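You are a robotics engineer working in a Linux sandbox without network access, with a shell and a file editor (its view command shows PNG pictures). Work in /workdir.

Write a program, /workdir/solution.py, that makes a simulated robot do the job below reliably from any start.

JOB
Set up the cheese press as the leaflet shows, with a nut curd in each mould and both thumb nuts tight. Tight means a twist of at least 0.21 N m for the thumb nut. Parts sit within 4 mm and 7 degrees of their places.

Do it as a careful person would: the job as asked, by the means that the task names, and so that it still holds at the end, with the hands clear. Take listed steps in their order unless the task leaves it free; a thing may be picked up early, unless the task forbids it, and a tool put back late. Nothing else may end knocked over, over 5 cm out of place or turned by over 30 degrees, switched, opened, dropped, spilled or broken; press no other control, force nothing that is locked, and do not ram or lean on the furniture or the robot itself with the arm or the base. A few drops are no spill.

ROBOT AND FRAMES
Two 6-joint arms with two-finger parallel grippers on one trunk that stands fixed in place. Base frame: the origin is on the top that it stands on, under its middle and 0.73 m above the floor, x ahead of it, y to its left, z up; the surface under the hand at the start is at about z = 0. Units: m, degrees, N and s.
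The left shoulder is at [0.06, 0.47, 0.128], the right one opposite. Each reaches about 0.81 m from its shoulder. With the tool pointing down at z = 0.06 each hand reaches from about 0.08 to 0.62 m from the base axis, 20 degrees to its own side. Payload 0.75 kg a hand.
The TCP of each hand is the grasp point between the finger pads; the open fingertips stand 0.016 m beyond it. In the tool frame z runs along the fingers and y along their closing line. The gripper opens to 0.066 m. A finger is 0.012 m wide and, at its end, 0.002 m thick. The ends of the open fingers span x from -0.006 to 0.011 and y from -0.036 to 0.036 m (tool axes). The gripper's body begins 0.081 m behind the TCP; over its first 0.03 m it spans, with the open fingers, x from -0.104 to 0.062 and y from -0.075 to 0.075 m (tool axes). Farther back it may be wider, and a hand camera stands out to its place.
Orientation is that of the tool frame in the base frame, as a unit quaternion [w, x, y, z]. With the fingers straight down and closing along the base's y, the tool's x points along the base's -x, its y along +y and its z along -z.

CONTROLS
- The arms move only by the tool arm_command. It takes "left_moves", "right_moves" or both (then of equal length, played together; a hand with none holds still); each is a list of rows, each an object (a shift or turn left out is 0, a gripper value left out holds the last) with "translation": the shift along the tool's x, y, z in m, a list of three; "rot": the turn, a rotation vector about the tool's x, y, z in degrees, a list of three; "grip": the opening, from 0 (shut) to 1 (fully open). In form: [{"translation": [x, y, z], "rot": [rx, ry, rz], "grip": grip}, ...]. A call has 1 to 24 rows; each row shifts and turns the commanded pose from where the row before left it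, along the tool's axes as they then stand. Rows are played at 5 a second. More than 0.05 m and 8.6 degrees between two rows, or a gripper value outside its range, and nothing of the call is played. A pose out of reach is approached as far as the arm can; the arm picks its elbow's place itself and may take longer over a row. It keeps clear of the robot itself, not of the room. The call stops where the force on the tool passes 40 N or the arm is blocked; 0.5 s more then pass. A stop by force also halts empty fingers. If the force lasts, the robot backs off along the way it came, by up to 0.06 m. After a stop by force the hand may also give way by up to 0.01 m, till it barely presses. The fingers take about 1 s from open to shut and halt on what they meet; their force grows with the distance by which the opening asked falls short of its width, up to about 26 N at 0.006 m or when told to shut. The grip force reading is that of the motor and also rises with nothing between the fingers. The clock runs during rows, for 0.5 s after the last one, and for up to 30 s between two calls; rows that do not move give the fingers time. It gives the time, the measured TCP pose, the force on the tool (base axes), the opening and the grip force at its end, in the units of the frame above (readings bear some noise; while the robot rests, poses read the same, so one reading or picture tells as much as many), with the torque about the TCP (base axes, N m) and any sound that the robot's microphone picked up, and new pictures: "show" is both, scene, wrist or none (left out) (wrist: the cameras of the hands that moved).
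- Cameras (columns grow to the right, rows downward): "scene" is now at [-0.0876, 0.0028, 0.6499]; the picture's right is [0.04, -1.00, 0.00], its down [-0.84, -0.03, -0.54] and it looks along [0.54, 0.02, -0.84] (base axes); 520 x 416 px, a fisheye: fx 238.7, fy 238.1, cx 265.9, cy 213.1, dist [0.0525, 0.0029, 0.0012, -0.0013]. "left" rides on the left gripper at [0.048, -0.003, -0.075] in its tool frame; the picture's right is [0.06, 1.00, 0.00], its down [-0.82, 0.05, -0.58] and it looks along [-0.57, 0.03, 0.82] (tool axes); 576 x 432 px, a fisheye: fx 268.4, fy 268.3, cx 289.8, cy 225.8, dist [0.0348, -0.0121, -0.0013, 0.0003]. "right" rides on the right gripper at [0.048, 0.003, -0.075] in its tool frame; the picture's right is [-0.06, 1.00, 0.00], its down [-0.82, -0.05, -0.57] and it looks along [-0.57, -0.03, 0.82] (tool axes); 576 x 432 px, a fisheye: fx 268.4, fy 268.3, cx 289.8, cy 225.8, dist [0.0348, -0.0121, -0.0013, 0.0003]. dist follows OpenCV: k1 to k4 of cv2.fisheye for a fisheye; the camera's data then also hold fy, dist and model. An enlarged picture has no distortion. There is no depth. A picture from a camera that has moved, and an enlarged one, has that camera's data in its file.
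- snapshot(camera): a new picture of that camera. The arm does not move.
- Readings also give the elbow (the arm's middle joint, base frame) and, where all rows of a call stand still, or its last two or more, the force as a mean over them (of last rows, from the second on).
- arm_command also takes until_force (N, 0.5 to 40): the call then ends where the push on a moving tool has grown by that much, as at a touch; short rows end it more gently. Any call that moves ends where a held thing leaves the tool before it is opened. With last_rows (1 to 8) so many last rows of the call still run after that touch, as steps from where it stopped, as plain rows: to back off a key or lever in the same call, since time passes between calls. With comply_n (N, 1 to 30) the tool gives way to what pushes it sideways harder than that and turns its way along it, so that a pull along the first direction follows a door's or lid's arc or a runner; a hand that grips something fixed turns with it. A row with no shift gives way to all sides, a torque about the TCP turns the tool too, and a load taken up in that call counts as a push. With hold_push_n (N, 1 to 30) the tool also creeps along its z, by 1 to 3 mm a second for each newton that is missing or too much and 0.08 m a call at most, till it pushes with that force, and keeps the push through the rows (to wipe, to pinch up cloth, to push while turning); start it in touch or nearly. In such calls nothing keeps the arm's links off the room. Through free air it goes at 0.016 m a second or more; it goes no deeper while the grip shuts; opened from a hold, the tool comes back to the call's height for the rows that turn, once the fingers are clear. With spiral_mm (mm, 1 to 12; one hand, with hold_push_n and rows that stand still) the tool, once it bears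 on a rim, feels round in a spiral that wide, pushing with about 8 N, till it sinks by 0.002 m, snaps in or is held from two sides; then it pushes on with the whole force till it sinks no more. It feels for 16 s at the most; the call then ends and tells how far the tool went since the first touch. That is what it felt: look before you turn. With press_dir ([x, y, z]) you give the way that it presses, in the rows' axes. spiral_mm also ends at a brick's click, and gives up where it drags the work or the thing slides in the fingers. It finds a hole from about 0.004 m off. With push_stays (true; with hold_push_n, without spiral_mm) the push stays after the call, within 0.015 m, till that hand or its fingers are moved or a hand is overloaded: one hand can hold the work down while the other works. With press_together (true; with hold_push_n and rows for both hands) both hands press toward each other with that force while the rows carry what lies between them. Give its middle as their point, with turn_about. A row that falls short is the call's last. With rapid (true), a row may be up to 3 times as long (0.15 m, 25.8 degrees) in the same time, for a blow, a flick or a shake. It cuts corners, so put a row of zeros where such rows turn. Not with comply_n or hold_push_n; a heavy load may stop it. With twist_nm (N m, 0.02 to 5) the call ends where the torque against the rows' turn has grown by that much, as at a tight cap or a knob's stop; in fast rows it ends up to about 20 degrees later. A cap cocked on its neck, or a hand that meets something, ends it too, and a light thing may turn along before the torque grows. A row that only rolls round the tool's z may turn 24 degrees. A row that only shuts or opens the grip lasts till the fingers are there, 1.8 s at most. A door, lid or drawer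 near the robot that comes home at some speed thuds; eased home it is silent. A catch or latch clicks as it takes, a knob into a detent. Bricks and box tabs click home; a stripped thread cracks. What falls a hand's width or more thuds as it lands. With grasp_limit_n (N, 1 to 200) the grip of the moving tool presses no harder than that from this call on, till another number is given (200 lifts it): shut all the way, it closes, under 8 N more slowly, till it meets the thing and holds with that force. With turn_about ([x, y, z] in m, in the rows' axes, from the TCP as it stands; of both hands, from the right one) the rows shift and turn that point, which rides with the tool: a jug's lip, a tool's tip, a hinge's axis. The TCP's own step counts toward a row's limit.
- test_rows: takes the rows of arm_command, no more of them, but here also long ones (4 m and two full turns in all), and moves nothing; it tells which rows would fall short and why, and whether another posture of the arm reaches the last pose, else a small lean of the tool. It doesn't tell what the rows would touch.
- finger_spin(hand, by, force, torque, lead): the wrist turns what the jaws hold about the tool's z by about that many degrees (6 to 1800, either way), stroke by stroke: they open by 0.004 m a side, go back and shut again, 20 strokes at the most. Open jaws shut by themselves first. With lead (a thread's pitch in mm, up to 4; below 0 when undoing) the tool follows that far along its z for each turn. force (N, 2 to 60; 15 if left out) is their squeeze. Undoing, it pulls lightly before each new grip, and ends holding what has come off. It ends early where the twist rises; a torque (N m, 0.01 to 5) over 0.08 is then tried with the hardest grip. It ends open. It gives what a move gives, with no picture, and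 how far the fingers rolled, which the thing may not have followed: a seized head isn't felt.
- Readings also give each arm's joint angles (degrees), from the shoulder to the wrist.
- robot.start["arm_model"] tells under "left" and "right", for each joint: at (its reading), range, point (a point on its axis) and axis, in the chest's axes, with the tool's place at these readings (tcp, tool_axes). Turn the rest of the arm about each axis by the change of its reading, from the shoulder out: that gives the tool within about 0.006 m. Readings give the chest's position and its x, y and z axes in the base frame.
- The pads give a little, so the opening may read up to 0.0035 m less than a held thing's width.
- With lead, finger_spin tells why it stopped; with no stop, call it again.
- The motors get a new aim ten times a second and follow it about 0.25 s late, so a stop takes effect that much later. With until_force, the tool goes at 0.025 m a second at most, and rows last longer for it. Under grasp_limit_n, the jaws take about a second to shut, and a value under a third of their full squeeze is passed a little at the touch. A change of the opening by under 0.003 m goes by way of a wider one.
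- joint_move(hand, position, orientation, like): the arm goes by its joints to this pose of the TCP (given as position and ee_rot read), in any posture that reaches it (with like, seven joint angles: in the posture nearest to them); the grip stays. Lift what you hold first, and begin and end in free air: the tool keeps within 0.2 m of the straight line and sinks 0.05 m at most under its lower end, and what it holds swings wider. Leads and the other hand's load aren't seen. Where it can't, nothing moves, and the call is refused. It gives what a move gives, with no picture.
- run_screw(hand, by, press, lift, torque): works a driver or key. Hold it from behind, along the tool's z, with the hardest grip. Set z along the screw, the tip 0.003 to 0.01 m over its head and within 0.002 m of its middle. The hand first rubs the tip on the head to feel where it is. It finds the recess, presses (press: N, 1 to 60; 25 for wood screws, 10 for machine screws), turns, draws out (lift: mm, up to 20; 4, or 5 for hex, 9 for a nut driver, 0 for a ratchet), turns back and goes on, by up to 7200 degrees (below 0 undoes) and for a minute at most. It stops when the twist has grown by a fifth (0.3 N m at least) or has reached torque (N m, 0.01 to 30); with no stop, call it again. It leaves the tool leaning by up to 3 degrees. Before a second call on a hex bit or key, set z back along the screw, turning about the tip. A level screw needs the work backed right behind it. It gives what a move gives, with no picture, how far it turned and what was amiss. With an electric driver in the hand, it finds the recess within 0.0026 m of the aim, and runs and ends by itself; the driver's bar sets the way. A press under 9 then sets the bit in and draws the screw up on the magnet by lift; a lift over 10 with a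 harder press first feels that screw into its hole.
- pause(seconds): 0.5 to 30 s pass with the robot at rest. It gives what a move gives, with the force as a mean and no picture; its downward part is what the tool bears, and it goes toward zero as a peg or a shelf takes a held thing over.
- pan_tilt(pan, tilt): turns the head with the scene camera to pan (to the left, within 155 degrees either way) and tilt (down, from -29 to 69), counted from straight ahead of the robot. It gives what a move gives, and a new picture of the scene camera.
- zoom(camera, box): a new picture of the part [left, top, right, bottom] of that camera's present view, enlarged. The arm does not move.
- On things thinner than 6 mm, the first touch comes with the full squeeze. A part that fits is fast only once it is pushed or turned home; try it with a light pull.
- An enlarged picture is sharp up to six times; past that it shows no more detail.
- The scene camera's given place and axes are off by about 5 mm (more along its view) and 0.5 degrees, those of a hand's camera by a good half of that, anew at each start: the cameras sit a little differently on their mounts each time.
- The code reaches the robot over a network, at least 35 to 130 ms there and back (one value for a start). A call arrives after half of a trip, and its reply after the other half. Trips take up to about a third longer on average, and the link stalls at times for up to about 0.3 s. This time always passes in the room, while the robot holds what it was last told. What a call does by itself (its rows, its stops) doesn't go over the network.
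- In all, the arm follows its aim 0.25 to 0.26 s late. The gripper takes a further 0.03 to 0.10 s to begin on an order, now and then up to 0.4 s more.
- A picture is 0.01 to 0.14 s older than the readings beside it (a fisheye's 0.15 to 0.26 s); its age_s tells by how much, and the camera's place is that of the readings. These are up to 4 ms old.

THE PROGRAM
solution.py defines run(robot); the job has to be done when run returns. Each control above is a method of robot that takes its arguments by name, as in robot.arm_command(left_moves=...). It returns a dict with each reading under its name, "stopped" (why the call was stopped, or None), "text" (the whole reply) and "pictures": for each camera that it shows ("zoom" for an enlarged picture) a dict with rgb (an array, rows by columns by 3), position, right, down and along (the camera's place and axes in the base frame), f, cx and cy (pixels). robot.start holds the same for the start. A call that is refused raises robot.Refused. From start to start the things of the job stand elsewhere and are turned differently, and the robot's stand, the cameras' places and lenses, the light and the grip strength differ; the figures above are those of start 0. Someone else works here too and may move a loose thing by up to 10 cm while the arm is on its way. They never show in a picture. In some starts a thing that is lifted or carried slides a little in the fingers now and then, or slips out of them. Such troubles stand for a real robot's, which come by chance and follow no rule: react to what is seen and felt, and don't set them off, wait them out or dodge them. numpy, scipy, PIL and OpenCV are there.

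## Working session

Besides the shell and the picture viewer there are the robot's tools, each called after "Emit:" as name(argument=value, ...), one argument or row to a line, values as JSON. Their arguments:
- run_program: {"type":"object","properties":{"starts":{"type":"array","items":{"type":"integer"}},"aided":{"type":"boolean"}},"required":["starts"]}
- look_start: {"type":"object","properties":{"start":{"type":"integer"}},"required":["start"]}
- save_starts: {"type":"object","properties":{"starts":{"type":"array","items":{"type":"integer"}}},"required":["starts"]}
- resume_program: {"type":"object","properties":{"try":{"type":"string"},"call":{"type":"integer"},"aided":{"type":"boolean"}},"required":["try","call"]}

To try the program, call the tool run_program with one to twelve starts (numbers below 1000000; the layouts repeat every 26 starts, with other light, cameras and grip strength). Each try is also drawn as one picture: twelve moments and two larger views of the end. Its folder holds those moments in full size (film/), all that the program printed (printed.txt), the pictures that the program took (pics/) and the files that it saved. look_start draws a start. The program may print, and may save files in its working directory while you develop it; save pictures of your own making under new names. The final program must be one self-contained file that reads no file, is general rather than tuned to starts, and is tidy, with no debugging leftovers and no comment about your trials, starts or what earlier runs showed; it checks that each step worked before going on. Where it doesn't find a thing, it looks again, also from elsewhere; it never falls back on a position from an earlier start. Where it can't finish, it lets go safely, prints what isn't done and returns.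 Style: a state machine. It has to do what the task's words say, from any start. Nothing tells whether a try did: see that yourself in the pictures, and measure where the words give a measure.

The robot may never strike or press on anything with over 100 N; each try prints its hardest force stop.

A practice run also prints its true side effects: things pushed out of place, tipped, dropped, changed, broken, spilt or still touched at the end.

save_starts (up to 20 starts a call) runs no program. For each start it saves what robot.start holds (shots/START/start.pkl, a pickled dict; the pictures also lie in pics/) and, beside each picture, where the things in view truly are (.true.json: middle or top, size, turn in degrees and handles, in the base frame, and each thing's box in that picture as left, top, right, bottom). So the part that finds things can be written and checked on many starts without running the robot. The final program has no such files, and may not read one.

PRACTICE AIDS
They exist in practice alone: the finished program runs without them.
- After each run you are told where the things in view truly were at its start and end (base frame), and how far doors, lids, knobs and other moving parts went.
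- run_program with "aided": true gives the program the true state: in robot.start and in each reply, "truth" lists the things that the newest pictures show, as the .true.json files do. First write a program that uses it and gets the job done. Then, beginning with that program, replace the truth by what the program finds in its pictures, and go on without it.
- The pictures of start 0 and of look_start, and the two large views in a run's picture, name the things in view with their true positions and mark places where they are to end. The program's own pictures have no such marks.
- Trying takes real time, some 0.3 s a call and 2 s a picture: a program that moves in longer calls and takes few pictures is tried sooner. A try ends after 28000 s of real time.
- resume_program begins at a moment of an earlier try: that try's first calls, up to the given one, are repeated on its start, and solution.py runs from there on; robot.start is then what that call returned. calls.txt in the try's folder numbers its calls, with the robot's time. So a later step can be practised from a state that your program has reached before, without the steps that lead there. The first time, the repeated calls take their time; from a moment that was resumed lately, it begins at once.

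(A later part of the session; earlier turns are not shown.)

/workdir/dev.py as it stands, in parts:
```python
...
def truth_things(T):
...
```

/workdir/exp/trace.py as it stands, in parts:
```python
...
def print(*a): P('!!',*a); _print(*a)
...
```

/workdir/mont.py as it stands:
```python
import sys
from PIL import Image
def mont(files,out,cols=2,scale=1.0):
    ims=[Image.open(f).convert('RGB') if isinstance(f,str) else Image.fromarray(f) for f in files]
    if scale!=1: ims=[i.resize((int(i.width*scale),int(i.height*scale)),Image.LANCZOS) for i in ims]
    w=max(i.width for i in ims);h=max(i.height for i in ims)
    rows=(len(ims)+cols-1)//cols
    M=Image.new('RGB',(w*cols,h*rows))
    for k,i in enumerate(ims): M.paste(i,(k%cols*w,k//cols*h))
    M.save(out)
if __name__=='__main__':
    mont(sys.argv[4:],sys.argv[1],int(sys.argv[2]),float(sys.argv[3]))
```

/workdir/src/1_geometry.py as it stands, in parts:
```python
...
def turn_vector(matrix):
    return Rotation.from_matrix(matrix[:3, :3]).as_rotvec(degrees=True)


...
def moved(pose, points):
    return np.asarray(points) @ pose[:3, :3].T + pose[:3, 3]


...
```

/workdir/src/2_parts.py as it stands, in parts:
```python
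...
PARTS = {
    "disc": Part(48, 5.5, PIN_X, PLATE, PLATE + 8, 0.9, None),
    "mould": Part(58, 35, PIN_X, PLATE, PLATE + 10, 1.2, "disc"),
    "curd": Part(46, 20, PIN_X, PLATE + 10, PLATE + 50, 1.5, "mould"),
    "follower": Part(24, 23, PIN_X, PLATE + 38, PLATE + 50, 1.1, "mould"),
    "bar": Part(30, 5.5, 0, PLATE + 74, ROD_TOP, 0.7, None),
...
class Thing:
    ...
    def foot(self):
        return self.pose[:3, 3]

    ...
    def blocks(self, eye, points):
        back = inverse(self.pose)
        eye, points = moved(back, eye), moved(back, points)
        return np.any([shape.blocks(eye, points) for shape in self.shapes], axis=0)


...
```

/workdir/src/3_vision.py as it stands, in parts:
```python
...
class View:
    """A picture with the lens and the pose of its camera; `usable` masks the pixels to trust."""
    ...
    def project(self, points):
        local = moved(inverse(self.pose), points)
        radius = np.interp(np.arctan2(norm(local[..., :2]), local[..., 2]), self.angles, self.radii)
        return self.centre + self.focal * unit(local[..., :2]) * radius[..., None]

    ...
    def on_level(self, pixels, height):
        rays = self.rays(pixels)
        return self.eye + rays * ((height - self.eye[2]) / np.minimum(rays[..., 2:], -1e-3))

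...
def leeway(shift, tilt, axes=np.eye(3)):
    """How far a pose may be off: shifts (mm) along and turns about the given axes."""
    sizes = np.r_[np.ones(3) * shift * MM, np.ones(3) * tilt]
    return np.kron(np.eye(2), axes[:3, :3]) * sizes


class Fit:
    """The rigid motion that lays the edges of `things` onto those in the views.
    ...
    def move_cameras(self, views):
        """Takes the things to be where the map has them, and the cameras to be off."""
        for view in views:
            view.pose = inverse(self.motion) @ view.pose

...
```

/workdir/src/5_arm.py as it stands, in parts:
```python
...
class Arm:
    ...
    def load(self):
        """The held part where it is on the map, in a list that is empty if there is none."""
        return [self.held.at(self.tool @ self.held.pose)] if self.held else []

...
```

Emit:
run_program(
  starts=[26,27,28,29,30,32,33,34,35,36,37,38],
  aided=true,
)

```text
start 26: the program ran to its end; ended at 10 s after 13 calls; force stops 0; side effects: none; picture: runs/021_start26/film.png
truly, at the start (base frame, m): press base middle [0.244, -0.188, 0.083], turned -100.0 degrees; drain disc middle [0.209, 0.179, 0.015], turned 125.0 degrees; drain disc middle [0.31, -0.369, 0.015], turned 46.0 degrees; cheese mould middle [0.418, 0.256, 0.035], turned -14.0 degrees; cheese mould middle [0.527, -0.401, 0.025], turned 159.0 degrees; nut curd middle [0.294, 0.003, 0.024], turned -63.0 degrees; nut curd middle [0.204, -0.019, 0.024], turned -178.0 degrees; wooden follower middle [0.373, 0.183, 0.028], turned 84.0 degrees; wooden follower middle [0.207, -0.44, 0.028], turned -165.0 degrees; press spring middle [0.459, -0.044, 0.022], turned 65.0 degrees; press spring middle [0.398, -0.402, 0.022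], turned 111.0 degrees; cross bar middle [0.41, -0.067, 0.016], turned 91.0 degrees; thumb nut middle [0.311, 0.247, 0.018], turned -25.0 degrees; thumb nut middle [0.34, -0.474, 0.01], turned -155.0 degrees; green prep board middle [0.342, -0.102, 0.005], turned -91.0 degrees; leaflet middle [0.624, -0.084, 0.133], turned -90.0 degrees
truly, at the end (base frame, m): press base middle [0.244, -0.188, 0.083], turned -100.0 degrees; drain disc middle [0.209, 0.179, 0.015], turned 125.0 degrees; drain disc middle [0.31, -0.369, 0.015], turned 46.0 degrees; cheese mould middle [0.418, 0.256, 0.035], turned -14.0 degrees; cheese mould middle [0.527, -0.401, 0.025], turned 159.0 degrees; nut curd middle [0.294, 0.003, 0.024], turned -63.0 degrees; nut curd middle [0.204, -0.019, 0.024], turned -178.0 degrees; wooden follower middle [0.373, 0.183, 0.028], turned 84.0 degrees; wooden follower middle [0.207, -0.44, 0.028], turned -165.0 degrees; press spring middle [0.459, -0.044, 0.022], turned 65.0 degrees; press spring middle [0.398, -0.402, 0.022], turned 111.0 degrees; cross bar middle [0.41, -0.067, 0.016], turned 91.0 degrees; thumb nut middle [0.311, 0.247, 0.018], turned -25.0 degrees; thumb nut middle [0.34, -0.474, 0.01], turned -155.0 degrees; cream cloth middle [0.357, 0.4, 0.009], its own corners [[0.234, 0.305, 0.001], [0.241, 0.456, 0.001], [0.479, 0.5, 0.001], [0.478, 0.34, 0.001]], 43% lying open; red cloth middle [0.339, -0.614, 0.005], its own corners [[0.474, -0.544, 0.001], [0.467, -0.689, 0.001], [0.217, -0.715, 0.001], [0.209, -0.578, 0.001]], 56% lying open

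start 27: the program ran to its end; ended at 10 s after 13 calls; force stops 0; side effects: none; picture: runs/021_start27/film.png
truly, at the start (base frame, m): press base middle [0.347, -0.128, 0.083], turned 90.0 degrees; drain disc middle [0.385, 0.216, 0.015], turned 28.0 degrees; drain disc middle [0.45, -0.435, 0.015], turned 107.0 degrees; cheese mould middle [0.178, 0.028, 0.032], turned 0.0 degrees; cheese mould middle [0.164, -0.258, 0.03], turned -70.0 degrees; nut curd middle [0.179, 0.202, 0.021], turned 90.0 degrees; nut curd middle [0.243, -0.096, 0.024], turned -71.0 degrees; wooden follower middle [0.482, 0.007, 0.028], turned 0.0 degrees; wooden follower middle [0.289, -0.478, 0.026], turned 109.0 degrees; press spring middle [0.324, 0.198, 0.022], turned -58.0 degrees; press spring middle [0.48, -0.292, 0.022], turned -156.0 degrees; cross bar middle [0.425, -0.11, 0.016], turned -90.0 degrees; thumb nut middle [0.273, 0.248, 0.018], turned 138.0 degrees; thumb nut middle [0.546, -0.385, 0.008], turned 5.0 degrees; green prep board middle [0.35, -0.11, 0.005], turned -90.0 degrees; leaflet middle [0.623, -0.11, 0.133], turned -90.0 degrees
truly, at the end (base frame, m): press base middle [0.347, -0.128, 0.083], turned 90.0 degrees; drain disc middle [0.385, 0.216, 0.015], turned 28.0 degrees; drain disc middle [0.45, -0.435, 0.015], turned 107.0 degrees; cheese mould middle [0.178, 0.028, 0.032], turned 0.0 degrees; cheese mould middle [0.164, -0.258, 0.03], turned -70.0 degrees; nut curd middle [0.179, 0.202, 0.021], turned 90.0 degrees; nut curd middle [0.243, -0.096, 0.024], turned -71.0 degrees; wooden follower middle [0.482, 0.007, 0.028], turned 0.0 degrees; wooden follower middle [0.289, -0.478, 0.026], turned 109.0 degrees; press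 spring middle [0.324, 0.198, 0.022], turned -58.0 degrees; press spring middle [0.48, -0.292, 0.022], turned -156.0 degrees; cross bar middle [0.425, -0.11, 0.016], turned -90.0 degrees; thumb nut middle [0.273, 0.248, 0.018], turned 138.0 degrees; thumb nut middle [0.546, -0.385, 0.008], turned 5.0 degrees; cream cloth middle [0.357, 0.4, 0.009], its own corners [[0.234, 0.305, 0.001], [0.241, 0.456, 0.001], [0.479, 0.5, 0.001], [0.478, 0.34, 0.001]], 43% lying open; red cloth middle [0.339, -0.614, 0.005], its own corners [[0.474, -0.544, 0.001], [0.467, -0.689, 0.001], [0.217, -0.715, 0.001], [0.209, -0.578, 0.001]], 56% lying open

start 28: the program ran to its end; ended at 10 s after 13 calls; force stops 0; side effects: none; picture: runs/021_start28/film.png
truly, at the start (base frame, m): press base middle [0.298, -0.059, 0.083], turned -91.0 degrees; drain disc middle [0.136, 0.12, 0.005], turned 21.0 degrees; drain disc middle [0.282, -0.338, 0.015], turned 115.0 degrees; cheese mould middle [0.429, 0.157, 0.035], turned 109.0 degrees; cheese mould middle [0.405, -0.406, 0.035], turned 124.0 degrees; nut curd middle [0.349, 0.226, 0.024], turned 14.0 degrees; nut curd middle [0.172, -0.125, 0.021], turned 62.0 degrees; wooden follower middle [0.282, 0.274, 0.028], turned 172.0 degrees; wooden follower middle [0.205, -0.304, 0.028], turned -14.0 degrees; press spring middle [0.289, 0.141, 0.022], turned -127.0 degrees; press spring middle [0.163, -0.016, 0.008], turned -91.0 degrees; cross bar middle [0.418, -0.062, 0.016], turned -91.0 degrees; thumb nut middle [0.497, 0.291, 0.018], turned -75.0 degrees; thumb nut middle [0.47, -0.141, 0.018], turned -3.0 degrees; green prep board middle [0.343, -0.06, 0.005], turned -91.0 degrees; leaflet middle [0.629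, -0.019, 0.133], turned -89.0 degrees
truly, at the end (base frame, m): press base middle [0.298, -0.059, 0.083], turned -91.0 degrees; drain disc middle [0.136, 0.12, 0.005], turned 21.0 degrees; drain disc middle [0.282, -0.338, 0.015], turned 115.0 degrees; cheese mould middle [0.429, 0.157, 0.035], turned 109.0 degrees; cheese mould middle [0.405, -0.406, 0.035], turned 124.0 degrees; nut curd middle [0.349, 0.226, 0.024], turned 14.0 degrees; nut curd middle [0.172, -0.125, 0.021], turned 62.0 degrees; wooden follower middle [0.282, 0.274, 0.028], turned 172.0 degrees; wooden follower middle [0.205, -0.304, 0.028], turned -14.0 degrees; press spring middle [0.289, 0.141, 0.022], turned -127.0 degrees; press spring middle [0.163, -0.016, 0.008], turned -91.0 degrees; cross bar middle [0.418, -0.062, 0.016], turned -91.0 degrees; thumb nut middle [0.497, 0.291, 0.018], turned -75.0 degrees; thumb nut middle [0.47, -0.141, 0.018], turned -3.0 degrees; cream cloth middle [0.357, 0.45, 0.009], its own corners [[0.234, 0.355, 0.001], [0.241, 0.506, 0.001], [0.479, 0.551, 0.001], [0.478, 0.39, 0.001]], 43% lying open; red cloth middle [0.34, -0.564, 0.005], its own corners [[0.475, -0.494, 0.001], [0.468, -0.639, 0.001], [0.217, -0.665, 0.001], [0.21, -0.528, 0.001]], 56% lying open

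start 29: the program ran to its end; ended at 10 s after 13 calls; force stops 0; side effects: none; picture: runs/021_start29/film.png
truly, at the start (base frame, m): press base middle [0.238, -0.126, 0.082], turned -170.0 degrees; drain disc middle [0.17, 0.196, 0.01], turned 22.0 degrees; drain disc middle [0.394, -0.349, 0.015], turned 82.0 degrees; cheese mould middle [0.507, 0.353, 0.031], turned -165.0 degrees; cheese mould middle [0.262, 0.021, 0.035], turned -171.0 degrees; nut curd middle [0.36, 0.223, 0.024], turned 135.0 degrees; nut curd middle [0.249, -0.387, 0.02], turned 81.0 degrees; wooden follower middle [0.394, 0.364, 0.024], turned 175.0 degrees; wooden follower middle [0.165, 0.016, 0.018], turned 149.0 degrees; press spring middle [0.171, 0.25, 0.008], turned -90.0 degrees; press spring middle [0.502, -0.08, 0.022], turned 76.0 degrees; cross bar middle [0.463, 0.083, 0.016], turned 98.0 degrees; thumb nut middle [0.286, 0.314, 0.018], turned -92.0 degrees; thumb nut middle [0.377, -0.287, 0.018], turned -122.0 degrees; green prep board middle [0.35, -0.01, 0.005], turned -90.0 degrees; leaflet middle [0.635, -0.013, 0.133], turned -90.0 degrees
truly, at the end (base frame, m): press base middle [0.238, -0.126, 0.082], turned -170.0 degrees; drain disc middle [0.17, 0.196, 0.01], turned 22.0 degrees; drain disc middle [0.394, -0.349, 0.015], turned 82.0 degrees; cheese mould middle [0.507, 0.353, 0.031], turned -165.0 degrees; cheese mould middle [0.262, 0.021, 0.035], turned -171.0 degrees; nut curd middle [0.36, 0.223, 0.024], turned 135.0 degrees; nut curd middle [0.249, -0.387, 0.02], turned 81.0 degrees; wooden follower middle [0.394, 0.364, 0.024], turned 175.0 degrees; wooden follower middle [0.165, 0.016, 0.018], turned 149.0 degrees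; press spring middle [0.171, 0.25, 0.008], turned -90.0 degrees; press spring middle [0.502, -0.08, 0.022], turned 76.0 degrees; cross bar middle [0.463, 0.083, 0.016], turned 98.0 degrees; thumb nut middle [0.286, 0.314, 0.018], turned -92.0 degrees; thumb nut middle [0.377, -0.287, 0.018], turned -122.0 degrees; cream cloth middle [0.357, 0.5, 0.009], its own corners [[0.234, 0.405, 0.001], [0.241, 0.556, 0.001], [0.479, 0.6, 0.001], [0.478, 0.44, 0.001]], 43% lying open; red cloth middle [0.339, -0.514, 0.005], its own corners [[0.474, -0.444, 0.001], [0.467, -0.589, 0.001], [0.217, -0.615, 0.001], [0.209, -0.478, 0.001]], 56% lying open

start 30: the program ran to its end; ended at 9 s after 13 calls; force stops 0; side effects: none; picture: runs/021_start30/film.png
truly, at the start (base frame, m): press base middle [0.305, -0.06, 0.083], turned -90.0 degrees; drain disc middle [0.204, 0.262, 0.015], turned 158.0 degrees; drain disc middle [0.271, -0.344, 0.015], turned 12.0 degrees; cheese mould middle [0.341, 0.288, 0.035], turned 168.0 degrees; cheese mould middle [0.509, -0.428, 0.03], turned -102.0 degrees; nut curd middle [0.421, 0.059, 0.024], turned 27.0 degrees; nut curd middle [0.178, -0.091, 0.021], turned -79.0 degrees; wooden follower middle [0.489, 0.228, 0.028], turned -167.0 degrees; wooden follower middle [0.191, -0.364, 0.028], turned -153.0 degrees; press spring middle [0.167, 0.027, 0.012], turned 131.0 degrees; press spring middle [0.392, -0.417, 0.022], turned -158.0 degrees; cross bar middle [0.42, -0.171, 0.016], turned -105.0 degrees; thumb nut middle [0.262, 0.106, 0.018], turned 71.0 degrees; thumb nut middle [0.242, -0.248, 0.018], turned -91.0 degrees; green prep board middle [0.35, -0.06, 0.005], turned -90.0 degrees; cream cloth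 middle [0.357, 0.45, 0.009], its own corners [[0.234, 0.355, 0.001], [0.241, 0.506, 0.001], [0.479, 0.55, 0.001], [0.478, 0.39, 0.001]], 43% lying open
truly, at the end (base frame, m): press base middle [0.305, -0.06, 0.083], turned -90.0 degrees; drain disc middle [0.204, 0.262, 0.015], turned 158.0 degrees; drain disc middle [0.271, -0.344, 0.015], turned 12.0 degrees; cheese mould middle [0.341, 0.288, 0.035], turned 168.0 degrees; cheese mould middle [0.509, -0.428, 0.03], turned -102.0 degrees; nut curd middle [0.421, 0.059, 0.024], turned 27.0 degrees; nut curd middle [0.178, -0.091, 0.021], turned -79.0 degrees; wooden follower middle [0.489, 0.228, 0.028], turned -167.0 degrees; wooden follower middle [0.191, -0.364, 0.028], turned -153.0 degrees; press spring middle [0.167, 0.027, 0.012], turned 131.0 degrees; press spring middle [0.392, -0.417, 0.022], turned -158.0 degrees; cross bar middle [0.42, -0.171, 0.016], turned -105.0 degrees; thumb nut middle [0.262, 0.106, 0.018], turned 71.0 degrees; thumb nut middle [0.242, -0.248, 0.018], turned -91.0 degrees; cream cloth middle [0.357, 0.45, 0.009], its own corners [[0.234, 0.355, 0.001], [0.241, 0.506, 0.001], [0.479, 0.55, 0.001], [0.478, 0.39, 0.001]], 43% lying open; red cloth middle [0.339, -0.564, 0.005], its own corners [[0.474, -0.494, 0.001], [0.467, -0.639, 0.001], [0.217, -0.665, 0.001], [0.209, -0.528, 0.001]], 56% lying open

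start 32: the program ran to its end; ended at 10 s after 13 calls; force stops 0; side effects: none; picture: runs/021_start32/film.png
truly, at the start (base frame, m): press base middle [0.283, 0.055, 0.083], turned -80.0 degrees; drain disc middle [0.179, 0.285, 0.012], turned 142.0 degrees; drain disc middle [0.178, -0.282, 0.012], turned 86.0 degrees; cheese mould middle [0.299, 0.283, 0.035], turned 89.0 degrees; cheese mould middle [0.536, -0.343, 0.03], turned -31.0 degrees; nut curd middle [0.161, 0.178, 0.014], turned -145.0 degrees; nut curd middle [0.158, -0.101, 0.014], turned 153.0 degrees; wooden follower middle [0.395, 0.152, 0.028], turned -88.0 degrees; wooden follower middle [0.43, -0.265, 0.028], turned -27.0 degrees; press spring middle [0.338, 0.369, 0.012], turned 130.0 degrees; press spring middle [0.309, -0.178, 0.022], turned -59.0 degrees; cross bar middle [0.425, -0.01, 0.016], turned -90.0 degrees; thumb nut middle [0.498, 0.325, 0.018], turned -4.0 degrees; thumb nut middle [0.347, -0.124, 0.018], turned 86.0 degrees; red cloth middle [0.339, -0.514, 0.005], its own corners [[0.474, -0.444, 0.001], [0.467, -0.589, 0.001], [0.217, -0.615, 0.001], [0.209, -0.478, 0.001]], 56% lying open; cream cloth middle [0.357, 0.5, 0.009], its own corners [[0.234, 0.405, 0.001], [0.241, 0.556, 0.001], [0.479, 0.6, 0.001], [0.478, 0.44, 0.001]], 43% lying open
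truly, at the end (base frame, m): press base middle [0.283, 0.055, 0.083], turned -80.0 degrees; drain disc middle [0.179, 0.285, 0.012], turned 142.0 degrees; drain disc middle [0.178, -0.282, 0.012], turned 86.0 degrees; cheese mould middle [0.299, 0.283, 0.035], turned 89.0 degrees; cheese mould middle [0.536, -0.343, 0.03], turned -31.0 degrees; nut curd middle [0.161, 0.178, 0.014], turned -145.0 degrees; nut curd middle [0.158, -0.101, 0.014], turned 153.0 degrees; wooden follower middle [0.395, 0.152, 0.028], turned -88.0 degrees; wooden follower middle [0.43, -0.265, 0.028], turned -27.0 degrees; press spring middle [0.338, 0.369, 0.012], turned 130.0 degrees; press spring middle [0.309, -0.178, 0.022], turned -59.0 degrees; cross bar middle [0.425, -0.01, 0.016], turned -90.0 degrees; thumb nut middle [0.498, 0.325, 0.018], turned -4.0 degrees; thumb nut middle [0.347, -0.124, 0.018], turned 86.0 degrees; cream cloth middle [0.357, 0.5, 0.009], its own corners [[0.234, 0.405, 0.001], [0.241, 0.556, 0.001], [0.479, 0.6, 0.001], [0.478, 0.44, 0.001]], 43% lying open; red cloth middle [0.339, -0.514, 0.005], its own corners [[0.474, -0.444, 0.001], [0.467, -0.589, 0.001], [0.217, -0.615, 0.001], [0.209, -0.478, 0.001]], 56% lying open

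start 33: the program ran to its end; ended at 10 s after 13 calls; force stops 0; side effects: none; picture: runs/021_start33/film.png
truly, at the start (base frame, m): press base middle [0.293, -0.146, 0.083], turned 41.0 degrees; drain disc middle [0.405, 0.06, 0.015], turned 45.0 degrees; drain disc middle [0.184, -0.319, 0.013], turned -155.0 degrees; cheese mould middle [0.166, 0.056, 0.03], turned 74.0 degrees; cheese mould middle [0.375, -0.37, 0.035], turned 134.0 degrees; nut curd middle [0.523, 0.184, 0.02], turned 78.0 degrees; nut curd middle [0.176, -0.39, 0.02], turned 1.0 degrees; wooden follower middle [0.324, 0.207, 0.028], turned 22.0 degrees; wooden follower middle [0.22, -0.461, 0.028], turned 168.0 degrees; press spring middle [0.405, 0.271, 0.008], turned 2.0 degrees; press spring middle [0.482, -0.327, 0.022], turned -151.0 degrees; cross bar middle [0.477, -0.127, 0.016], turned -100.0 degrees; thumb nut middle [0.178, 0.2, 0.01], turned 25.0 degrees; thumb nut middle [0.462, -0.435, 0.018], turned 69.0 degrees; red cloth middle [0.339, -0.614, 0.005], its own corners [[0.474, -0.544, 0.001], [0.467, -0.689, 0.001], [0.217, -0.715, 0.001], [0.209, -0.578, 0.001]], 56% lying open; green prep board middle [0.35, -0.11, 0.005], turned -90.0 degrees
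truly, at the end (base frame, m): press base middle [0.293, -0.146, 0.083], turned 41.0 degrees; drain disc middle [0.405, 0.06, 0.015], turned 45.0 degrees; drain disc middle [0.184, -0.319, 0.013], turned -155.0 degrees; cheese mould middle [0.166, 0.056, 0.03], turned 74.0 degrees; cheese mould middle [0.375, -0.37, 0.035], turned 134.0 degrees; nut curd middle [0.523, 0.184, 0.02], turned 78.0 degrees; nut curd middle [0.176, -0.39, 0.02], turned 1.0 degrees; wooden follower middle [0.324, 0.207, 0.028], turned 22.0 degrees; wooden follower middle [0.22, -0.461, 0.028], turned 168.0 degrees; press spring middle [0.405, 0.271, 0.008], turned 2.0 degrees; press spring middle [0.482, -0.327, 0.022], turned -151.0 degrees; cross bar middle [0.477, -0.127, 0.016], turned -100.0 degrees; thumb nut middle [0.178, 0.2, 0.01], turned 25.0 degrees; thumb nut middle [0.462, -0.435, 0.018], turned 69.0 degrees; cream cloth middle [0.357, 0.4, 0.009], its own corners [[0.234, 0.305, 0.001], [0.241, 0.456, 0.001], [0.479, 0.5, 0.001], [0.478, 0.34, 0.001]], 43% lying open; red cloth middle [0.339, -0.614, 0.005], its own corners [[0.474, -0.544, 0.001], [0.467, -0.689, 0.001], [0.217, -0.715, 0.001], [0.209, -0.578, 0.001]], 56% lying open

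start 34: the program ran to its end; ended at 10 s after 13 calls; force stops 0; side effects: none; picture: runs/021_start34/film.png
truly, at the start (base frame, m): press base middle [0.303, 0.033, 0.083], turned -90.0 degrees; drain disc middle [0.375, 0.315, 0.015], turned 100.0 degrees; drain disc middle [0.322, -0.252, 0.015], turned 57.0 degrees; cheese mould middle [0.161, 0.32, 0.03], turned 107.0 degrees; cheese mould middle [0.537, -0.282, 0.03], turned -89.0 degrees; nut curd middle [0.458, 0.405, 0.02], turned 172.0 degrees; nut curd middle [0.444, -0.262, 0.024], turned 152.0 degrees; wooden follower middle [0.465, 0.25, 0.028], turned -100.0 degrees; wooden follower middle [0.194, -0.254, 0.028], turned -124.0 degrees; press spring middle [0.379, 0.16, 0.022], turned 54.0 degrees; press spring middle [0.19, 0.024, 0.022], turned 171.0 degrees; cross bar middle [0.477, 0.015, 0.016], turned -100.0 degrees; thumb nut middle [0.354, 0.226, 0.018], turned -169.0 degrees; thumb nut middle [0.192, -0.142, 0.018], turned 55.0 degrees; green prep board middle [0.348, 0.032, 0.005], turned -90.0 degrees; leaflet middle [0.627, 0.03, 0.133], turned -91.0 degrees
truly, at the end (base frame, m): press base middle [0.303, 0.033, 0.083], turned -90.0 degrees; drain disc middle [0.375, 0.315, 0.015], turned 100.0 degrees; drain disc middle [0.322, -0.252, 0.015], turned 57.0 degrees; cheese mould middle [0.161, 0.32, 0.03], turned 107.0 degrees; cheese mould middle [0.537, -0.282, 0.03], turned -89.0 degrees; nut curd middle [0.458, 0.405, 0.02], turned 172.0 degrees; nut curd middle [0.444, -0.262, 0.024], turned 152.0 degrees; wooden follower middle [0.465, 0.25, 0.028], turned -100.0 degrees; wooden follower middle [0.194, -0.254, 0.028], turned -124.0 degrees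; press spring middle [0.379, 0.16, 0.022], turned 54.0 degrees; press spring middle [0.19, 0.024, 0.022], turned 171.0 degrees; cross bar middle [0.477, 0.015, 0.016], turned -100.0 degrees; thumb nut middle [0.354, 0.226, 0.018], turned -169.0 degrees; thumb nut middle [0.192, -0.142, 0.018], turned 55.0 degrees; red cloth middle [0.34, -0.464, 0.005], its own corners [[0.475, -0.394, 0.001], [0.468, -0.539, 0.001], [0.217, -0.565, 0.001], [0.21, -0.428, 0.001]], 56% lying open; cream cloth middle [0.357, 0.55, 0.009], its own corners [[0.234, 0.455, 0.001], [0.241, 0.606, 0.001], [0.479, 0.651, 0.001], [0.478, 0.49, 0.001]], 43% lying open

start 35: the program ran to its end; ended at 10 s after 13 calls; force stops 0; side effects: none; picture: runs/021_start35/film.png
truly, at the start (base frame, m): press base middle [0.252, 0.073, 0.082], turned 173.0 degrees; drain disc middle [0.31, 0.194, 0.015], turned 124.0 degrees; drain disc middle [0.427, -0.277, 0.015], turned 89.0 degrees; cheese mould middle [0.209, 0.332, 0.035], turned -171.0 degrees; cheese mould middle [0.347, -0.346, 0.035], turned 1.0 degrees; nut curd middle [0.481, 0.348, 0.024], turned 79.0 degrees; nut curd middle [0.524, -0.354, 0.02], turned 156.0 degrees; wooden follower middle [0.443, 0.221, 0.028], turned 22.0 degrees; wooden follower middle [0.169, -0.111, 0.023], turned -2.0 degrees; press spring middle [0.536, 0.233, 0.012], turned -135.0 degrees; press spring middle [0.484, -0.022, 0.022], turned 33.0 degrees; cross bar middle [0.425, -0.01, 0.016], turned -90.0 degrees; thumb nut middle [0.163, 0.236, 0.008], turned 157.0 degrees; thumb nut middle [0.343, -0.068, 0.018], turned -24.0 degrees; green prep board middle [0.35, -0.01, 0.005], turned -90.0 degrees; cream cloth middle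 [0.357, 0.5, 0.009], its own corners [[0.234, 0.405, 0.001], [0.241, 0.556, 0.001], [0.479, 0.6, 0.001], [0.478, 0.44, 0.001]], 43% lying open
truly, at the end (base frame, m): press base middle [0.252, 0.073, 0.082], turned 173.0 degrees; drain disc middle [0.31, 0.194, 0.015], turned 124.0 degrees; drain disc middle [0.427, -0.277, 0.015], turned 89.0 degrees; cheese mould middle [0.209, 0.332, 0.035], turned -171.0 degrees; cheese mould middle [0.347, -0.346, 0.035], turned 1.0 degrees; nut curd middle [0.481, 0.348, 0.024], turned 79.0 degrees; nut curd middle [0.524, -0.354, 0.02], turned 156.0 degrees; wooden follower middle [0.443, 0.221, 0.028], turned 22.0 degrees; wooden follower middle [0.169, -0.111, 0.023], turned -2.0 degrees; press spring middle [0.536, 0.233, 0.012], turned -135.0 degrees; press spring middle [0.484, -0.022, 0.022], turned 33.0 degrees; cross bar middle [0.425, -0.01, 0.016], turned -90.0 degrees; thumb nut middle [0.163, 0.236, 0.008], turned 157.0 degrees; thumb nut middle [0.343, -0.068, 0.018], turned -24.0 degrees; cream cloth middle [0.357, 0.5, 0.009], its own corners [[0.234, 0.405, 0.001], [0.241, 0.556, 0.001], [0.479, 0.6, 0.001], [0.478, 0.44, 0.001]], 43% lying open; red cloth middle [0.339, -0.514, 0.005], its own corners [[0.474, -0.444, 0.001], [0.467, -0.589, 0.001], [0.217, -0.615, 0.001], [0.209, -0.478, 0.001]], 56% lying open

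start 36: the program ran to its end; ended at 9 s after 13 calls; force stops 0; side effects: none; picture: runs/021_start36/film.png
truly, at the start (base frame, m): press base middle [0.305, -0.01, 0.083], turned -90.0 degrees; drain disc middle [0.399, 0.365, 0.011], turned 128.0 degrees; drain disc middle [0.187, -0.344, 0.014], turned -103.0 degrees; cheese mould middle [0.265, 0.317, 0.035], turned 155.0 degrees; cheese mould middle [0.512, -0.368, 0.031], turned -116.0 degrees; nut curd middle [0.36, 0.216, 0.024], turned 26.0 degrees; nut curd middle [0.262, -0.277, 0.024], turned 18.0 degrees; wooden follower middle [0.437, 0.207, 0.028], turned 170.0 degrees; wooden follower middle [0.369, -0.328, 0.028], turned 62.0 degrees; press spring middle [0.173, -0.018, 0.012], turned -162.0 degrees; press spring middle [0.273, -0.345, 0.022], turned 104.0 degrees; cross bar middle [0.425, -0.01, 0.016], turned -90.0 degrees; thumb nut middle [0.497, 0.183, 0.018], turned 2.0 degrees; thumb nut middle [0.179, -0.117, 0.01], turned 147.0 degrees; green prep board middle [0.35, -0.01, 0.005], turned -90.0 degrees; leaflet middle [0.627, -0.02, 0.133], turned -91.0 degrees
truly, at the end (base frame, m): press base middle [0.305, -0.01, 0.083], turned -90.0 degrees; drain disc middle [0.399, 0.365, 0.011], turned 128.0 degrees; drain disc middle [0.187, -0.344, 0.014], turned -103.0 degrees; cheese mould middle [0.265, 0.317, 0.035], turned 155.0 degrees; cheese mould middle [0.512, -0.368, 0.031], turned -116.0 degrees; nut curd middle [0.36, 0.216, 0.024], turned 26.0 degrees; nut curd middle [0.262, -0.277, 0.024], turned 18.0 degrees; wooden follower middle [0.437, 0.207, 0.028], turned 170.0 degrees; wooden follower middle [0.369, -0.328, 0.028], turned 62.0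 degrees; press spring middle [0.173, -0.018, 0.012], turned -162.0 degrees; press spring middle [0.273, -0.345, 0.022], turned 104.0 degrees; cross bar middle [0.425, -0.01, 0.016], turned -90.0 degrees; thumb nut middle [0.497, 0.183, 0.018], turned 2.0 degrees; thumb nut middle [0.179, -0.117, 0.01], turned 147.0 degrees; cream cloth middle [0.357, 0.5, 0.009], its own corners [[0.234, 0.405, 0.001], [0.241, 0.556, 0.001], [0.479, 0.6, 0.001], [0.478, 0.44, 0.001]], 43% lying open; red cloth middle [0.339, -0.514, 0.005], its own corners [[0.474, -0.444, 0.001], [0.467, -0.589, 0.001], [0.217, -0.615, 0.001], [0.209, -0.478, 0.001]], 56% lying open

start 37: the program ran to its end; ended at 10 s after 13 calls; force stops 0; side effects: none; picture: runs/021_start37/film.png
truly, at the start (base frame, m): press base middle [0.305, 0.04, 0.083], turned -90.0 degrees; drain disc middle [0.29, 0.281, 0.015], turned -50.0 degrees; drain disc middle [0.146, -0.271, 0.005], turned -171.0 degrees; cheese mould middle [0.445, 0.303, 0.035], turned 66.0 degrees; cheese mould middle [0.516, -0.32, 0.03], turned 175.0 degrees; nut curd middle [0.177, 0.237, 0.02], turned 94.0 degrees; nut curd middle [0.179, -0.155, 0.021], turned 88.0 degrees; wooden follower middle [0.169, 0.158, 0.023], turned -24.0 degrees; wooden follower middle [0.18, 0.013, 0.025], turned -172.0 degrees; press spring middle [0.319, 0.222, 0.022], turned -163.0 degrees; press spring middle [0.242, -0.292, 0.022], turned -153.0 degrees; cross bar middle [0.441, 0.055, 0.016], turned -73.0 degrees; thumb nut middle [0.201, 0.357, 0.018], turned -23.0 degrees; thumb nut middle [0.306, -0.306, 0.018], turned 172.0 degrees; red cloth middle [0.339, -0.464, 0.005], its own corners [[0.474, -0.394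, 0.001], [0.467, -0.539, 0.001], [0.217, -0.565, 0.001], [0.209, -0.428, 0.001]], 56% lying open; cream cloth middle [0.357, 0.55, 0.009], its own corners [[0.234, 0.455, 0.001], [0.241, 0.606, 0.001], [0.479, 0.65, 0.001], [0.478, 0.49, 0.001]], 43% lying open
truly, at the end (base frame, m): press base middle [0.305, 0.04, 0.083], turned -90.0 degrees; drain disc middle [0.29, 0.281, 0.015], turned -50.0 degrees; drain disc middle [0.146, -0.271, 0.005], turned -171.0 degrees; cheese mould middle [0.445, 0.303, 0.035], turned 66.0 degrees; cheese mould middle [0.516, -0.32, 0.03], turned 175.0 degrees; nut curd middle [0.177, 0.237, 0.02], turned 94.0 degrees; nut curd middle [0.179, -0.155, 0.021], turned 88.0 degrees; wooden follower middle [0.169, 0.158, 0.023], turned -24.0 degrees; wooden follower middle [0.18, 0.013, 0.025], turned -172.0 degrees; press spring middle [0.319, 0.222, 0.022], turned -163.0 degrees; press spring middle [0.242, -0.292, 0.022], turned -153.0 degrees; cross bar middle [0.441, 0.055, 0.016], turned -73.0 degrees; thumb nut middle [0.201, 0.357, 0.018], turned -23.0 degrees; thumb nut middle [0.306, -0.306, 0.018], turned 172.0 degrees; red cloth middle [0.339, -0.464, 0.005], its own corners [[0.474, -0.394, 0.001], [0.467, -0.539, 0.001], [0.217, -0.565, 0.001], [0.209, -0.428, 0.001]], 56% lying open; cream cloth middle [0.357, 0.55, 0.009], its own corners [[0.234, 0.455, 0.001], [0.241, 0.606, 0.001], [0.479, 0.65, 0.001], [0.478, 0.49, 0.001]], 43% lying open

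start 38: the program ran to its end; ended at 10 s after 13 calls; force stops 0; side effects: none; picture: runs/021_start38/film.png
truly, at the start (base frame, m): press base middle [0.305, -0.11, 0.083], turned -90.0 degrees; drain disc middle [0.141, -0.016, 0.005], turned -54.0 degrees; drain disc middle [0.416, -0.442, 0.015], turned -10.0 degrees; cheese mould middle [0.537, 0.207, 0.03], turned -17.0 degrees; cheese mould middle [0.375, -0.314, 0.035], turned -5.0 degrees; nut curd middle [0.273, 0.227, 0.024], turned -33.0 degrees; nut curd middle [0.217, -0.006, 0.024], turned -101.0 degrees; wooden follower middle [0.425, 0.054, 0.028], turned 79.0 degrees; wooden follower middle [0.326, -0.396, 0.028], turned 117.0 degrees; press spring middle [0.301, 0.113, 0.022], turned 27.0 degrees; press spring middle [0.177, -0.309, 0.012], turned 36.0 degrees; cross bar middle [0.425, -0.11, 0.016], turned -90.0 degrees; thumb nut middle [0.378, 0.185, 0.018], turned -173.0 degrees; thumb nut middle [0.217, -0.163, 0.018], turned -74.0 degrees; green prep board middle [0.35, -0.11, 0.005], turned -90.0 degrees; cream cloth middle [0.357, 0.4, 0.009], its own corners [[0.234, 0.305, 0.001], [0.241, 0.456, 0.001], [0.479, 0.501, 0.001], [0.478, 0.34, 0.001]], 43% lying open
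truly, at the end (base frame, m): press base middle [0.305, -0.11, 0.083], turned -90.0 degrees; drain disc middle [0.141, -0.016, 0.005], turned -54.0 degrees; drain disc middle [0.416, -0.442, 0.015], turned -10.0 degrees; cheese mould middle [0.537, 0.207, 0.03], turned -17.0 degrees; cheese mould middle [0.375, -0.314, 0.035], turned -5.0 degrees; nut curd middle [0.273, 0.227, 0.024], turned -33.0 degrees; nut curd middle [0.217, -0.006, 0.024], turned -101.0 degrees; wooden follower middle [0.425, 0.054, 0.028], turned 79.0 degrees; wooden follower middle [0.326, -0.396, 0.028], turned 117.0 degrees; press spring middle [0.301, 0.113, 0.022], turned 27.0 degrees; press spring middle [0.177, -0.309, 0.012], turned 36.0 degrees; cross bar middle [0.425, -0.11, 0.016], turned -90.0 degrees; thumb nut middle [0.378, 0.185, 0.018], turned -173.0 degrees; thumb nut middle [0.217, -0.163, 0.018], turned -74.0 degrees; cream cloth middle [0.357, 0.4, 0.009], its own corners [[0.234, 0.305, 0.001], [0.241, 0.456, 0.001], [0.479, 0.501, 0.001], [0.478, 0.34, 0.001]], 43% lying open; red cloth middle [0.34, -0.614, 0.005], its own corners [[0.475, -0.544, 0.001], [0.468, -0.689, 0.001], [0.217, -0.715, 0.001], [0.21, -0.578, 0.001]], 56% lying open
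```

```bash
cd /workdir && cat >> dev.py <<'E'
def records(folder):
    f=open(folder+'/rec.pkl','rb')
    while True:
        try: n,k,r=pickle.load(f)
        except EOFError: return
        if isinstance(r,dict):
            for p in r['pictures'].values(): p['rgb']=cv2.imdecode(p['rgb'],1)
        yield n,k,r
E
cat > exp/mk.py <<'E'
exec(open('dev.py').read())
import json
out={}
for d in sorted(glob.glob('runs/021_start*')):
    s=int(d.split('start')[1]); R=list(records(d))
    T=[r for n,k,r in R if n=='pan_tilt'][0]['truth']
    T=[t for t in T if 'board' not in t['name']]
    bd=[t for n,k,r in R for t in r.get('truth',[]) if 'board' in t['name']]
    if not bd:
        y=[t for t in T if 'cream' in t['name']][0]['centre'][1]-.51; bd=[{'name':'board','centre':[.35,y,.005],'yaw':-90,'tilt':0}]
    W=truth_things(T+bd[:1])
    wide=View([r for n,k,r in R if n=='pan_tilt'][0]['pictures']['scene'],'scene')
    V=[View(r['pictures']['zoom']) for n,k,r in R if n=='zoom']
    f=Fit(V,W,leeway(6,.6),V[0].eye,starts=20,spacing=10); f.move_cameras(V+[wide])
    print(s,round(f.support,2),turn_vector(f.motion),(moved(f.motion,V[0].eye)-V[0].eye)*1000,(moved(f.motion,[.33,0,0])-[.33,0,0])*1000,[(w.kind,w.t['tilt']) for w in W if w.t['tilt']])
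    for w in W:
        f=Fit(V,[w],leeway([1,1,.1],[.01,.01,.5]) if not w.t['tilt'] else leeway(1,1),w.middle,[o for o in W if o is not w],starts=8); w.pose=f.motion@w.pose
    out[s]=(W,V,wide)
pickle.dump(out,open('exp/sur.pkl','wb'))
mont([np.uint8(out[s][2].image[110:300,90:440]) for s in out],'v/a.png',3,1.25)
E
python3 -c "exec(open('exp/mk.py').read())"
```

```text
26 0.71 [-0.04 -0.13 -0.12] [ 0.06 -6.4   1.45] [ 1.51 -7.68  2.4 ] [('nut', 15)]
27 0.81 [-0.19 -0.38 -0.53] [ 3.47  1.02 -3.83] [ 7.76 -5.08 -1.03] [('mould', 18), ('mould', 12), ('curd', 21), ('follower', 26)]
28 0.78 [ 0.12 -0.06  0.45] [ 2.49  6.73 -3.43] [ 3.13 11.48 -2.96] [('curd', 22), ('spring', 90)]
29 0.73 [ 0.64 -0.78 -0.19] [-5.42 -6.15  0.47] [ 3.37 -0.28  6.09] [('base', 1), ('disc', 14), ('mould', 13), ('curd', 17), ('follower', 19), ('spring', 90)]
30 0.78 [0.27 0.23 0.33] [1.63 1.05 1.75] [-0.96  6.53  0.12] [('mould', 13), ('curd', 21)]
32 0.77 [0.13 0.06 0.11] [-3.93  2.17  9.7 ] [-4.62  4.42  9.27] [('disc', 18), ('disc', 17), ('mould', 12)]
33 0.77 [ 0.06 -0.14  0.18] [ 4.92  0.11 -3.85] [ 6.53  2.17 -2.8 ] [('disc', 22), ('mould', 12), ('curd', 20), ('curd', 19), ('spring', 90), ('nut', 15)]
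34 0.66 [ 0.07 -0.22 -0.11] [ -0.78   5.85 -11.8 ] [  1.84   5.86 -10.15] [('mould', 11), ('mould', 10), ('curd', 20)]
35 0.75 [-0.08  0.39  0.07] [2.88 3.6  0.17] [-1.63  3.24 -2.72] [('base', 1), ('curd', 19), ('follower', 15)]
36 0.78 [-0.4   0.1  -0.38] [0.35 3.11 0.81] [-0.78 -4.16  0.09] [('disc', 16), ('disc', 26), ('mould', 13), ('nut', 16)]
37 0.77 [-0.84  0.09 -0.04] [-7.89  0.43  8.59] [-8.91 -9.26  8.  ] [('mould', 13), ('curd', 19), ('curd', 22), ('follower', 15), ('follower', 23)]
38 0.82 [0.25 0.35 0.21] [ 0.53  2.66 -0.82] [-3.45  7.04 -3.32] [('mould', 12)]
```

View /workdir/v/a.png

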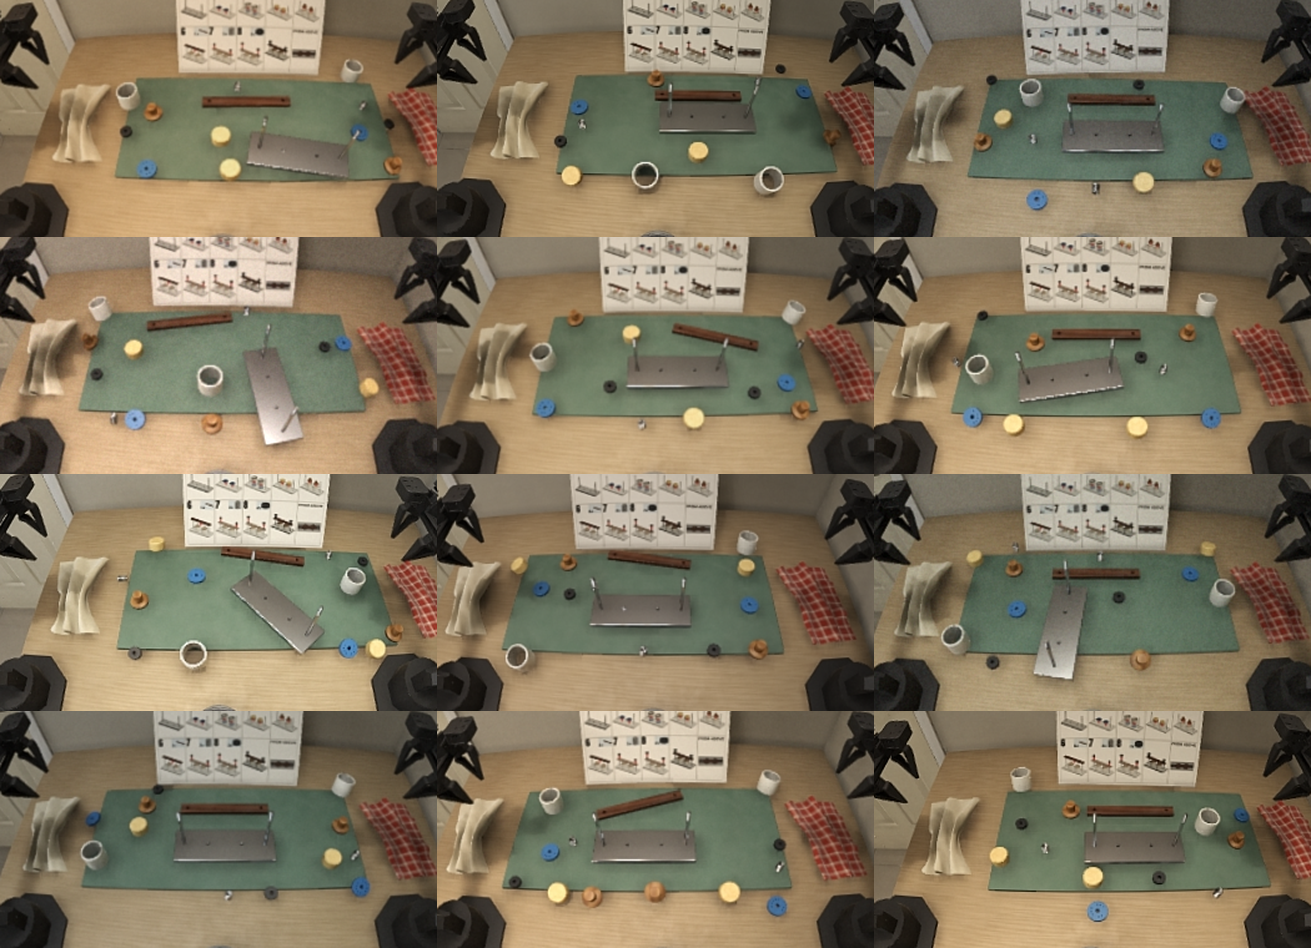

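```bash
cd /workdir && cat > exp/x.py <<'E'
exec(open('dev.py').read())
D=pickle.load(open('exp/sur.pkl','rb'))
crops={k:[] for k in PARTS}; st={}
def feat(c):
    l=np.log(c+12); return np.stack([l.mean(-1),l[...,0]-l[...,1],l[...,1]-l[...,2]],-1)
for s,(W,V,wide) in D.items():
    B=[w for w in W if w.kind=='board'][0]
    px={}
    for v in V:
        g=np.stack(np.meshgrid(np.arange(4,516,3),np.arange(4,516,3)),-1).reshape(-1,2)
        P=v.on_level(g,-.001); c=v.image[g[:,1],g[:,0]]; any_=np.zeros(len(g),bool)
        for w in W:
            if w.kind=='board': continue
            m=w.blocks(v.eye,P); any_|=m; px.setdefault(w.kind,[]).append(c[m])
        m=B.blocks(v.eye,P); px.setdefault('board',[]).append(c[m&~any_]); px.setdefault('wood',[]).append(c[~m&~any_&(P[:,0]<.52)&(abs(P[:,1]-B.foot[1])<.4)&(abs(P[:,1])<.35)&(P[:,0]>.08)])
    ref=np.median(feat(np.vstack(px['board'])),0)
    print(s,ref,np.median(feat(np.vstack(px['wood'])),0)-ref,'tiles',np.array([np.median(feat(x),0)[0]-ref[0] for x in px['board'] if len(x)]))
    for k in px: st.setdefault(k,[]).append(feat(np.vstack(px[k]))-ref)
    for w in W:
        if w.kind in('spring','nut','follower'):
            v=min(V,key=lambda v:np.abs(v.project(w.middle)-260).max()); u=v.project(w.middle); n=72 if w.kind!='follower' else 110
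            crops[w.kind].append(cv2.resize(np.uint8(cv2.getRectSubPix(v.image,(n,n),tuple(map(float,u)))),(108,108),interpolation=cv2.INTER_CUBIC))
for k in st:
    x=np.vstack(st[k]); print(k,*np.percentile(x,[5,25,50,75,95],axis=0).T)
mont(crops['spring']+crops['nut']+crops['follower'],'v/a.png',12,1)
E
python3 -c "exec(open('exp/x.py').read())"
```

```text
26 [ 4.72 -0.06  0.24] [0.36 0.26 0.08] tiles [ 0.17  0.1  -0.01 -0.07  0.1   0.02 -0.   -0.09]
27 [ 4.58 -0.13  0.2 ] [0.36 0.29 0.1 ] tiles [ 0.16  0.11  0.05 -0.03  0.08  0.01 -0.02 -0.08]
28 [ 4.58 -0.17  0.13] [0.37 0.29 0.09] tiles [ 0.12  0.11  0.05 -0.06 -0.04 -0.01 -0.02 -0.08]
29 [ 4.79 -0.1   0.16] [0.37 0.28 0.08] tiles [ 0.15  0.11  0.01 -0.05 -0.01  0.03 -0.03 -0.08]
30 [ 4.69 -0.11  0.2 ] [0.37 0.28 0.08] tiles [ 0.1   0.1   0.05 -0.04 -0.04 -0.01 -0.01 -0.1 ]
32 [ 4.69 -0.12  0.19] [0.38 0.28 0.08] tiles [ 0.11  0.08  0.07 -0.03 -0.04 -0.02 -0.   -0.06]
33 [ 4.84 -0.14  0.19] [0.33 0.27 0.07] tiles [ 0.16  0.11  0.06 -0.05  0.08  0.01 -0.01 -0.11]
34 [ 4.67 -0.13  0.17] [0.34 0.28 0.08] tiles [ 0.08  0.05  0.03 -0.08  0.02 -0.02 -0.03 -0.1 ]
35 [ 4.63 -0.17  0.17] [0.34 0.29 0.08] tiles [ 0.04  0.06  0.06 -0.05 -0.06 -0.04  0.   -0.07]
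36 [ 4.6  -0.18  0.14] [0.38 0.29 0.08] tiles [ 0.03  0.08  0.07 -0.06 -0.04 -0.01 -0.01 -0.08]
37 [ 4.72 -0.12  0.19] [0.36 0.29 0.09] tiles [ 0.09  0.09  0.04 -0.05 -0.   -0.01 -0.02 -0.08]
38 [ 4.66 -0.11  0.21] [0.37 0.28 0.09] tiles [ 0.14  0.08  0.04 -0.01  0.08 -0.   -0.03 -0.08]
base [-0.38 -0.07  0.01  0.09  0.36] [0.08 0.17 0.19 0.2  0.21] [-0.14 -0.1  -0.09 -0.08 -0.05]
disc [-0.89 -0.17 -0.    0.12  0.32] [-0.38 -0.33 -0.29 -0.23 -0.08] [-0.53 -0.5  -0.47 -0.42 -0.34]
mould [-0.4  -0.09  0.18  0.45  0.78] [0.12 0.15 0.17 0.18 0.23] [-0.12 -0.09 -0.07 -0.03  0.02]
curd [-0.28  0.26  0.57  0.63  0.69] [0.19 0.26 0.27 0.29 0.34] [0.13 0.18 0.22 0.27 0.33]
follower [-0.88 -0.46 -0.12  0.06  0.28] [0.34 0.43 0.47 0.5  0.54] [0.14 0.22 0.29 0.33 0.38]
spring [-0.95 -0.46 -0.19  0.14  0.6 ] [0.1  0.14 0.16 0.2  0.28] [-0.15 -0.12 -0.08 -0.03  0.06]
bar [-1.3  -0.69 -0.52 -0.42 -0.33] [0.33 0.45 0.5  0.54 0.58] [0.03 0.08 0.11 0.14 0.18]
nut [-1.46 -1.01 -0.66 -0.54 -0.18] [0.04 0.13 0.16 0.18 0.23] [-0.16 -0.13 -0.11 -0.08  0.  ]
board [-0.28 -0.07  0.    0.07  0.12] [-0.03 -0.01  0.    0.01  0.03] [-0.02 -0.01  0.    0.01  0.02]
wood [0.07 0.29 0.36 0.41 0.46] [0.26 0.27 0.28 0.29 0.31] [0.05 0.07 0.08 0.1  0.12]
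```

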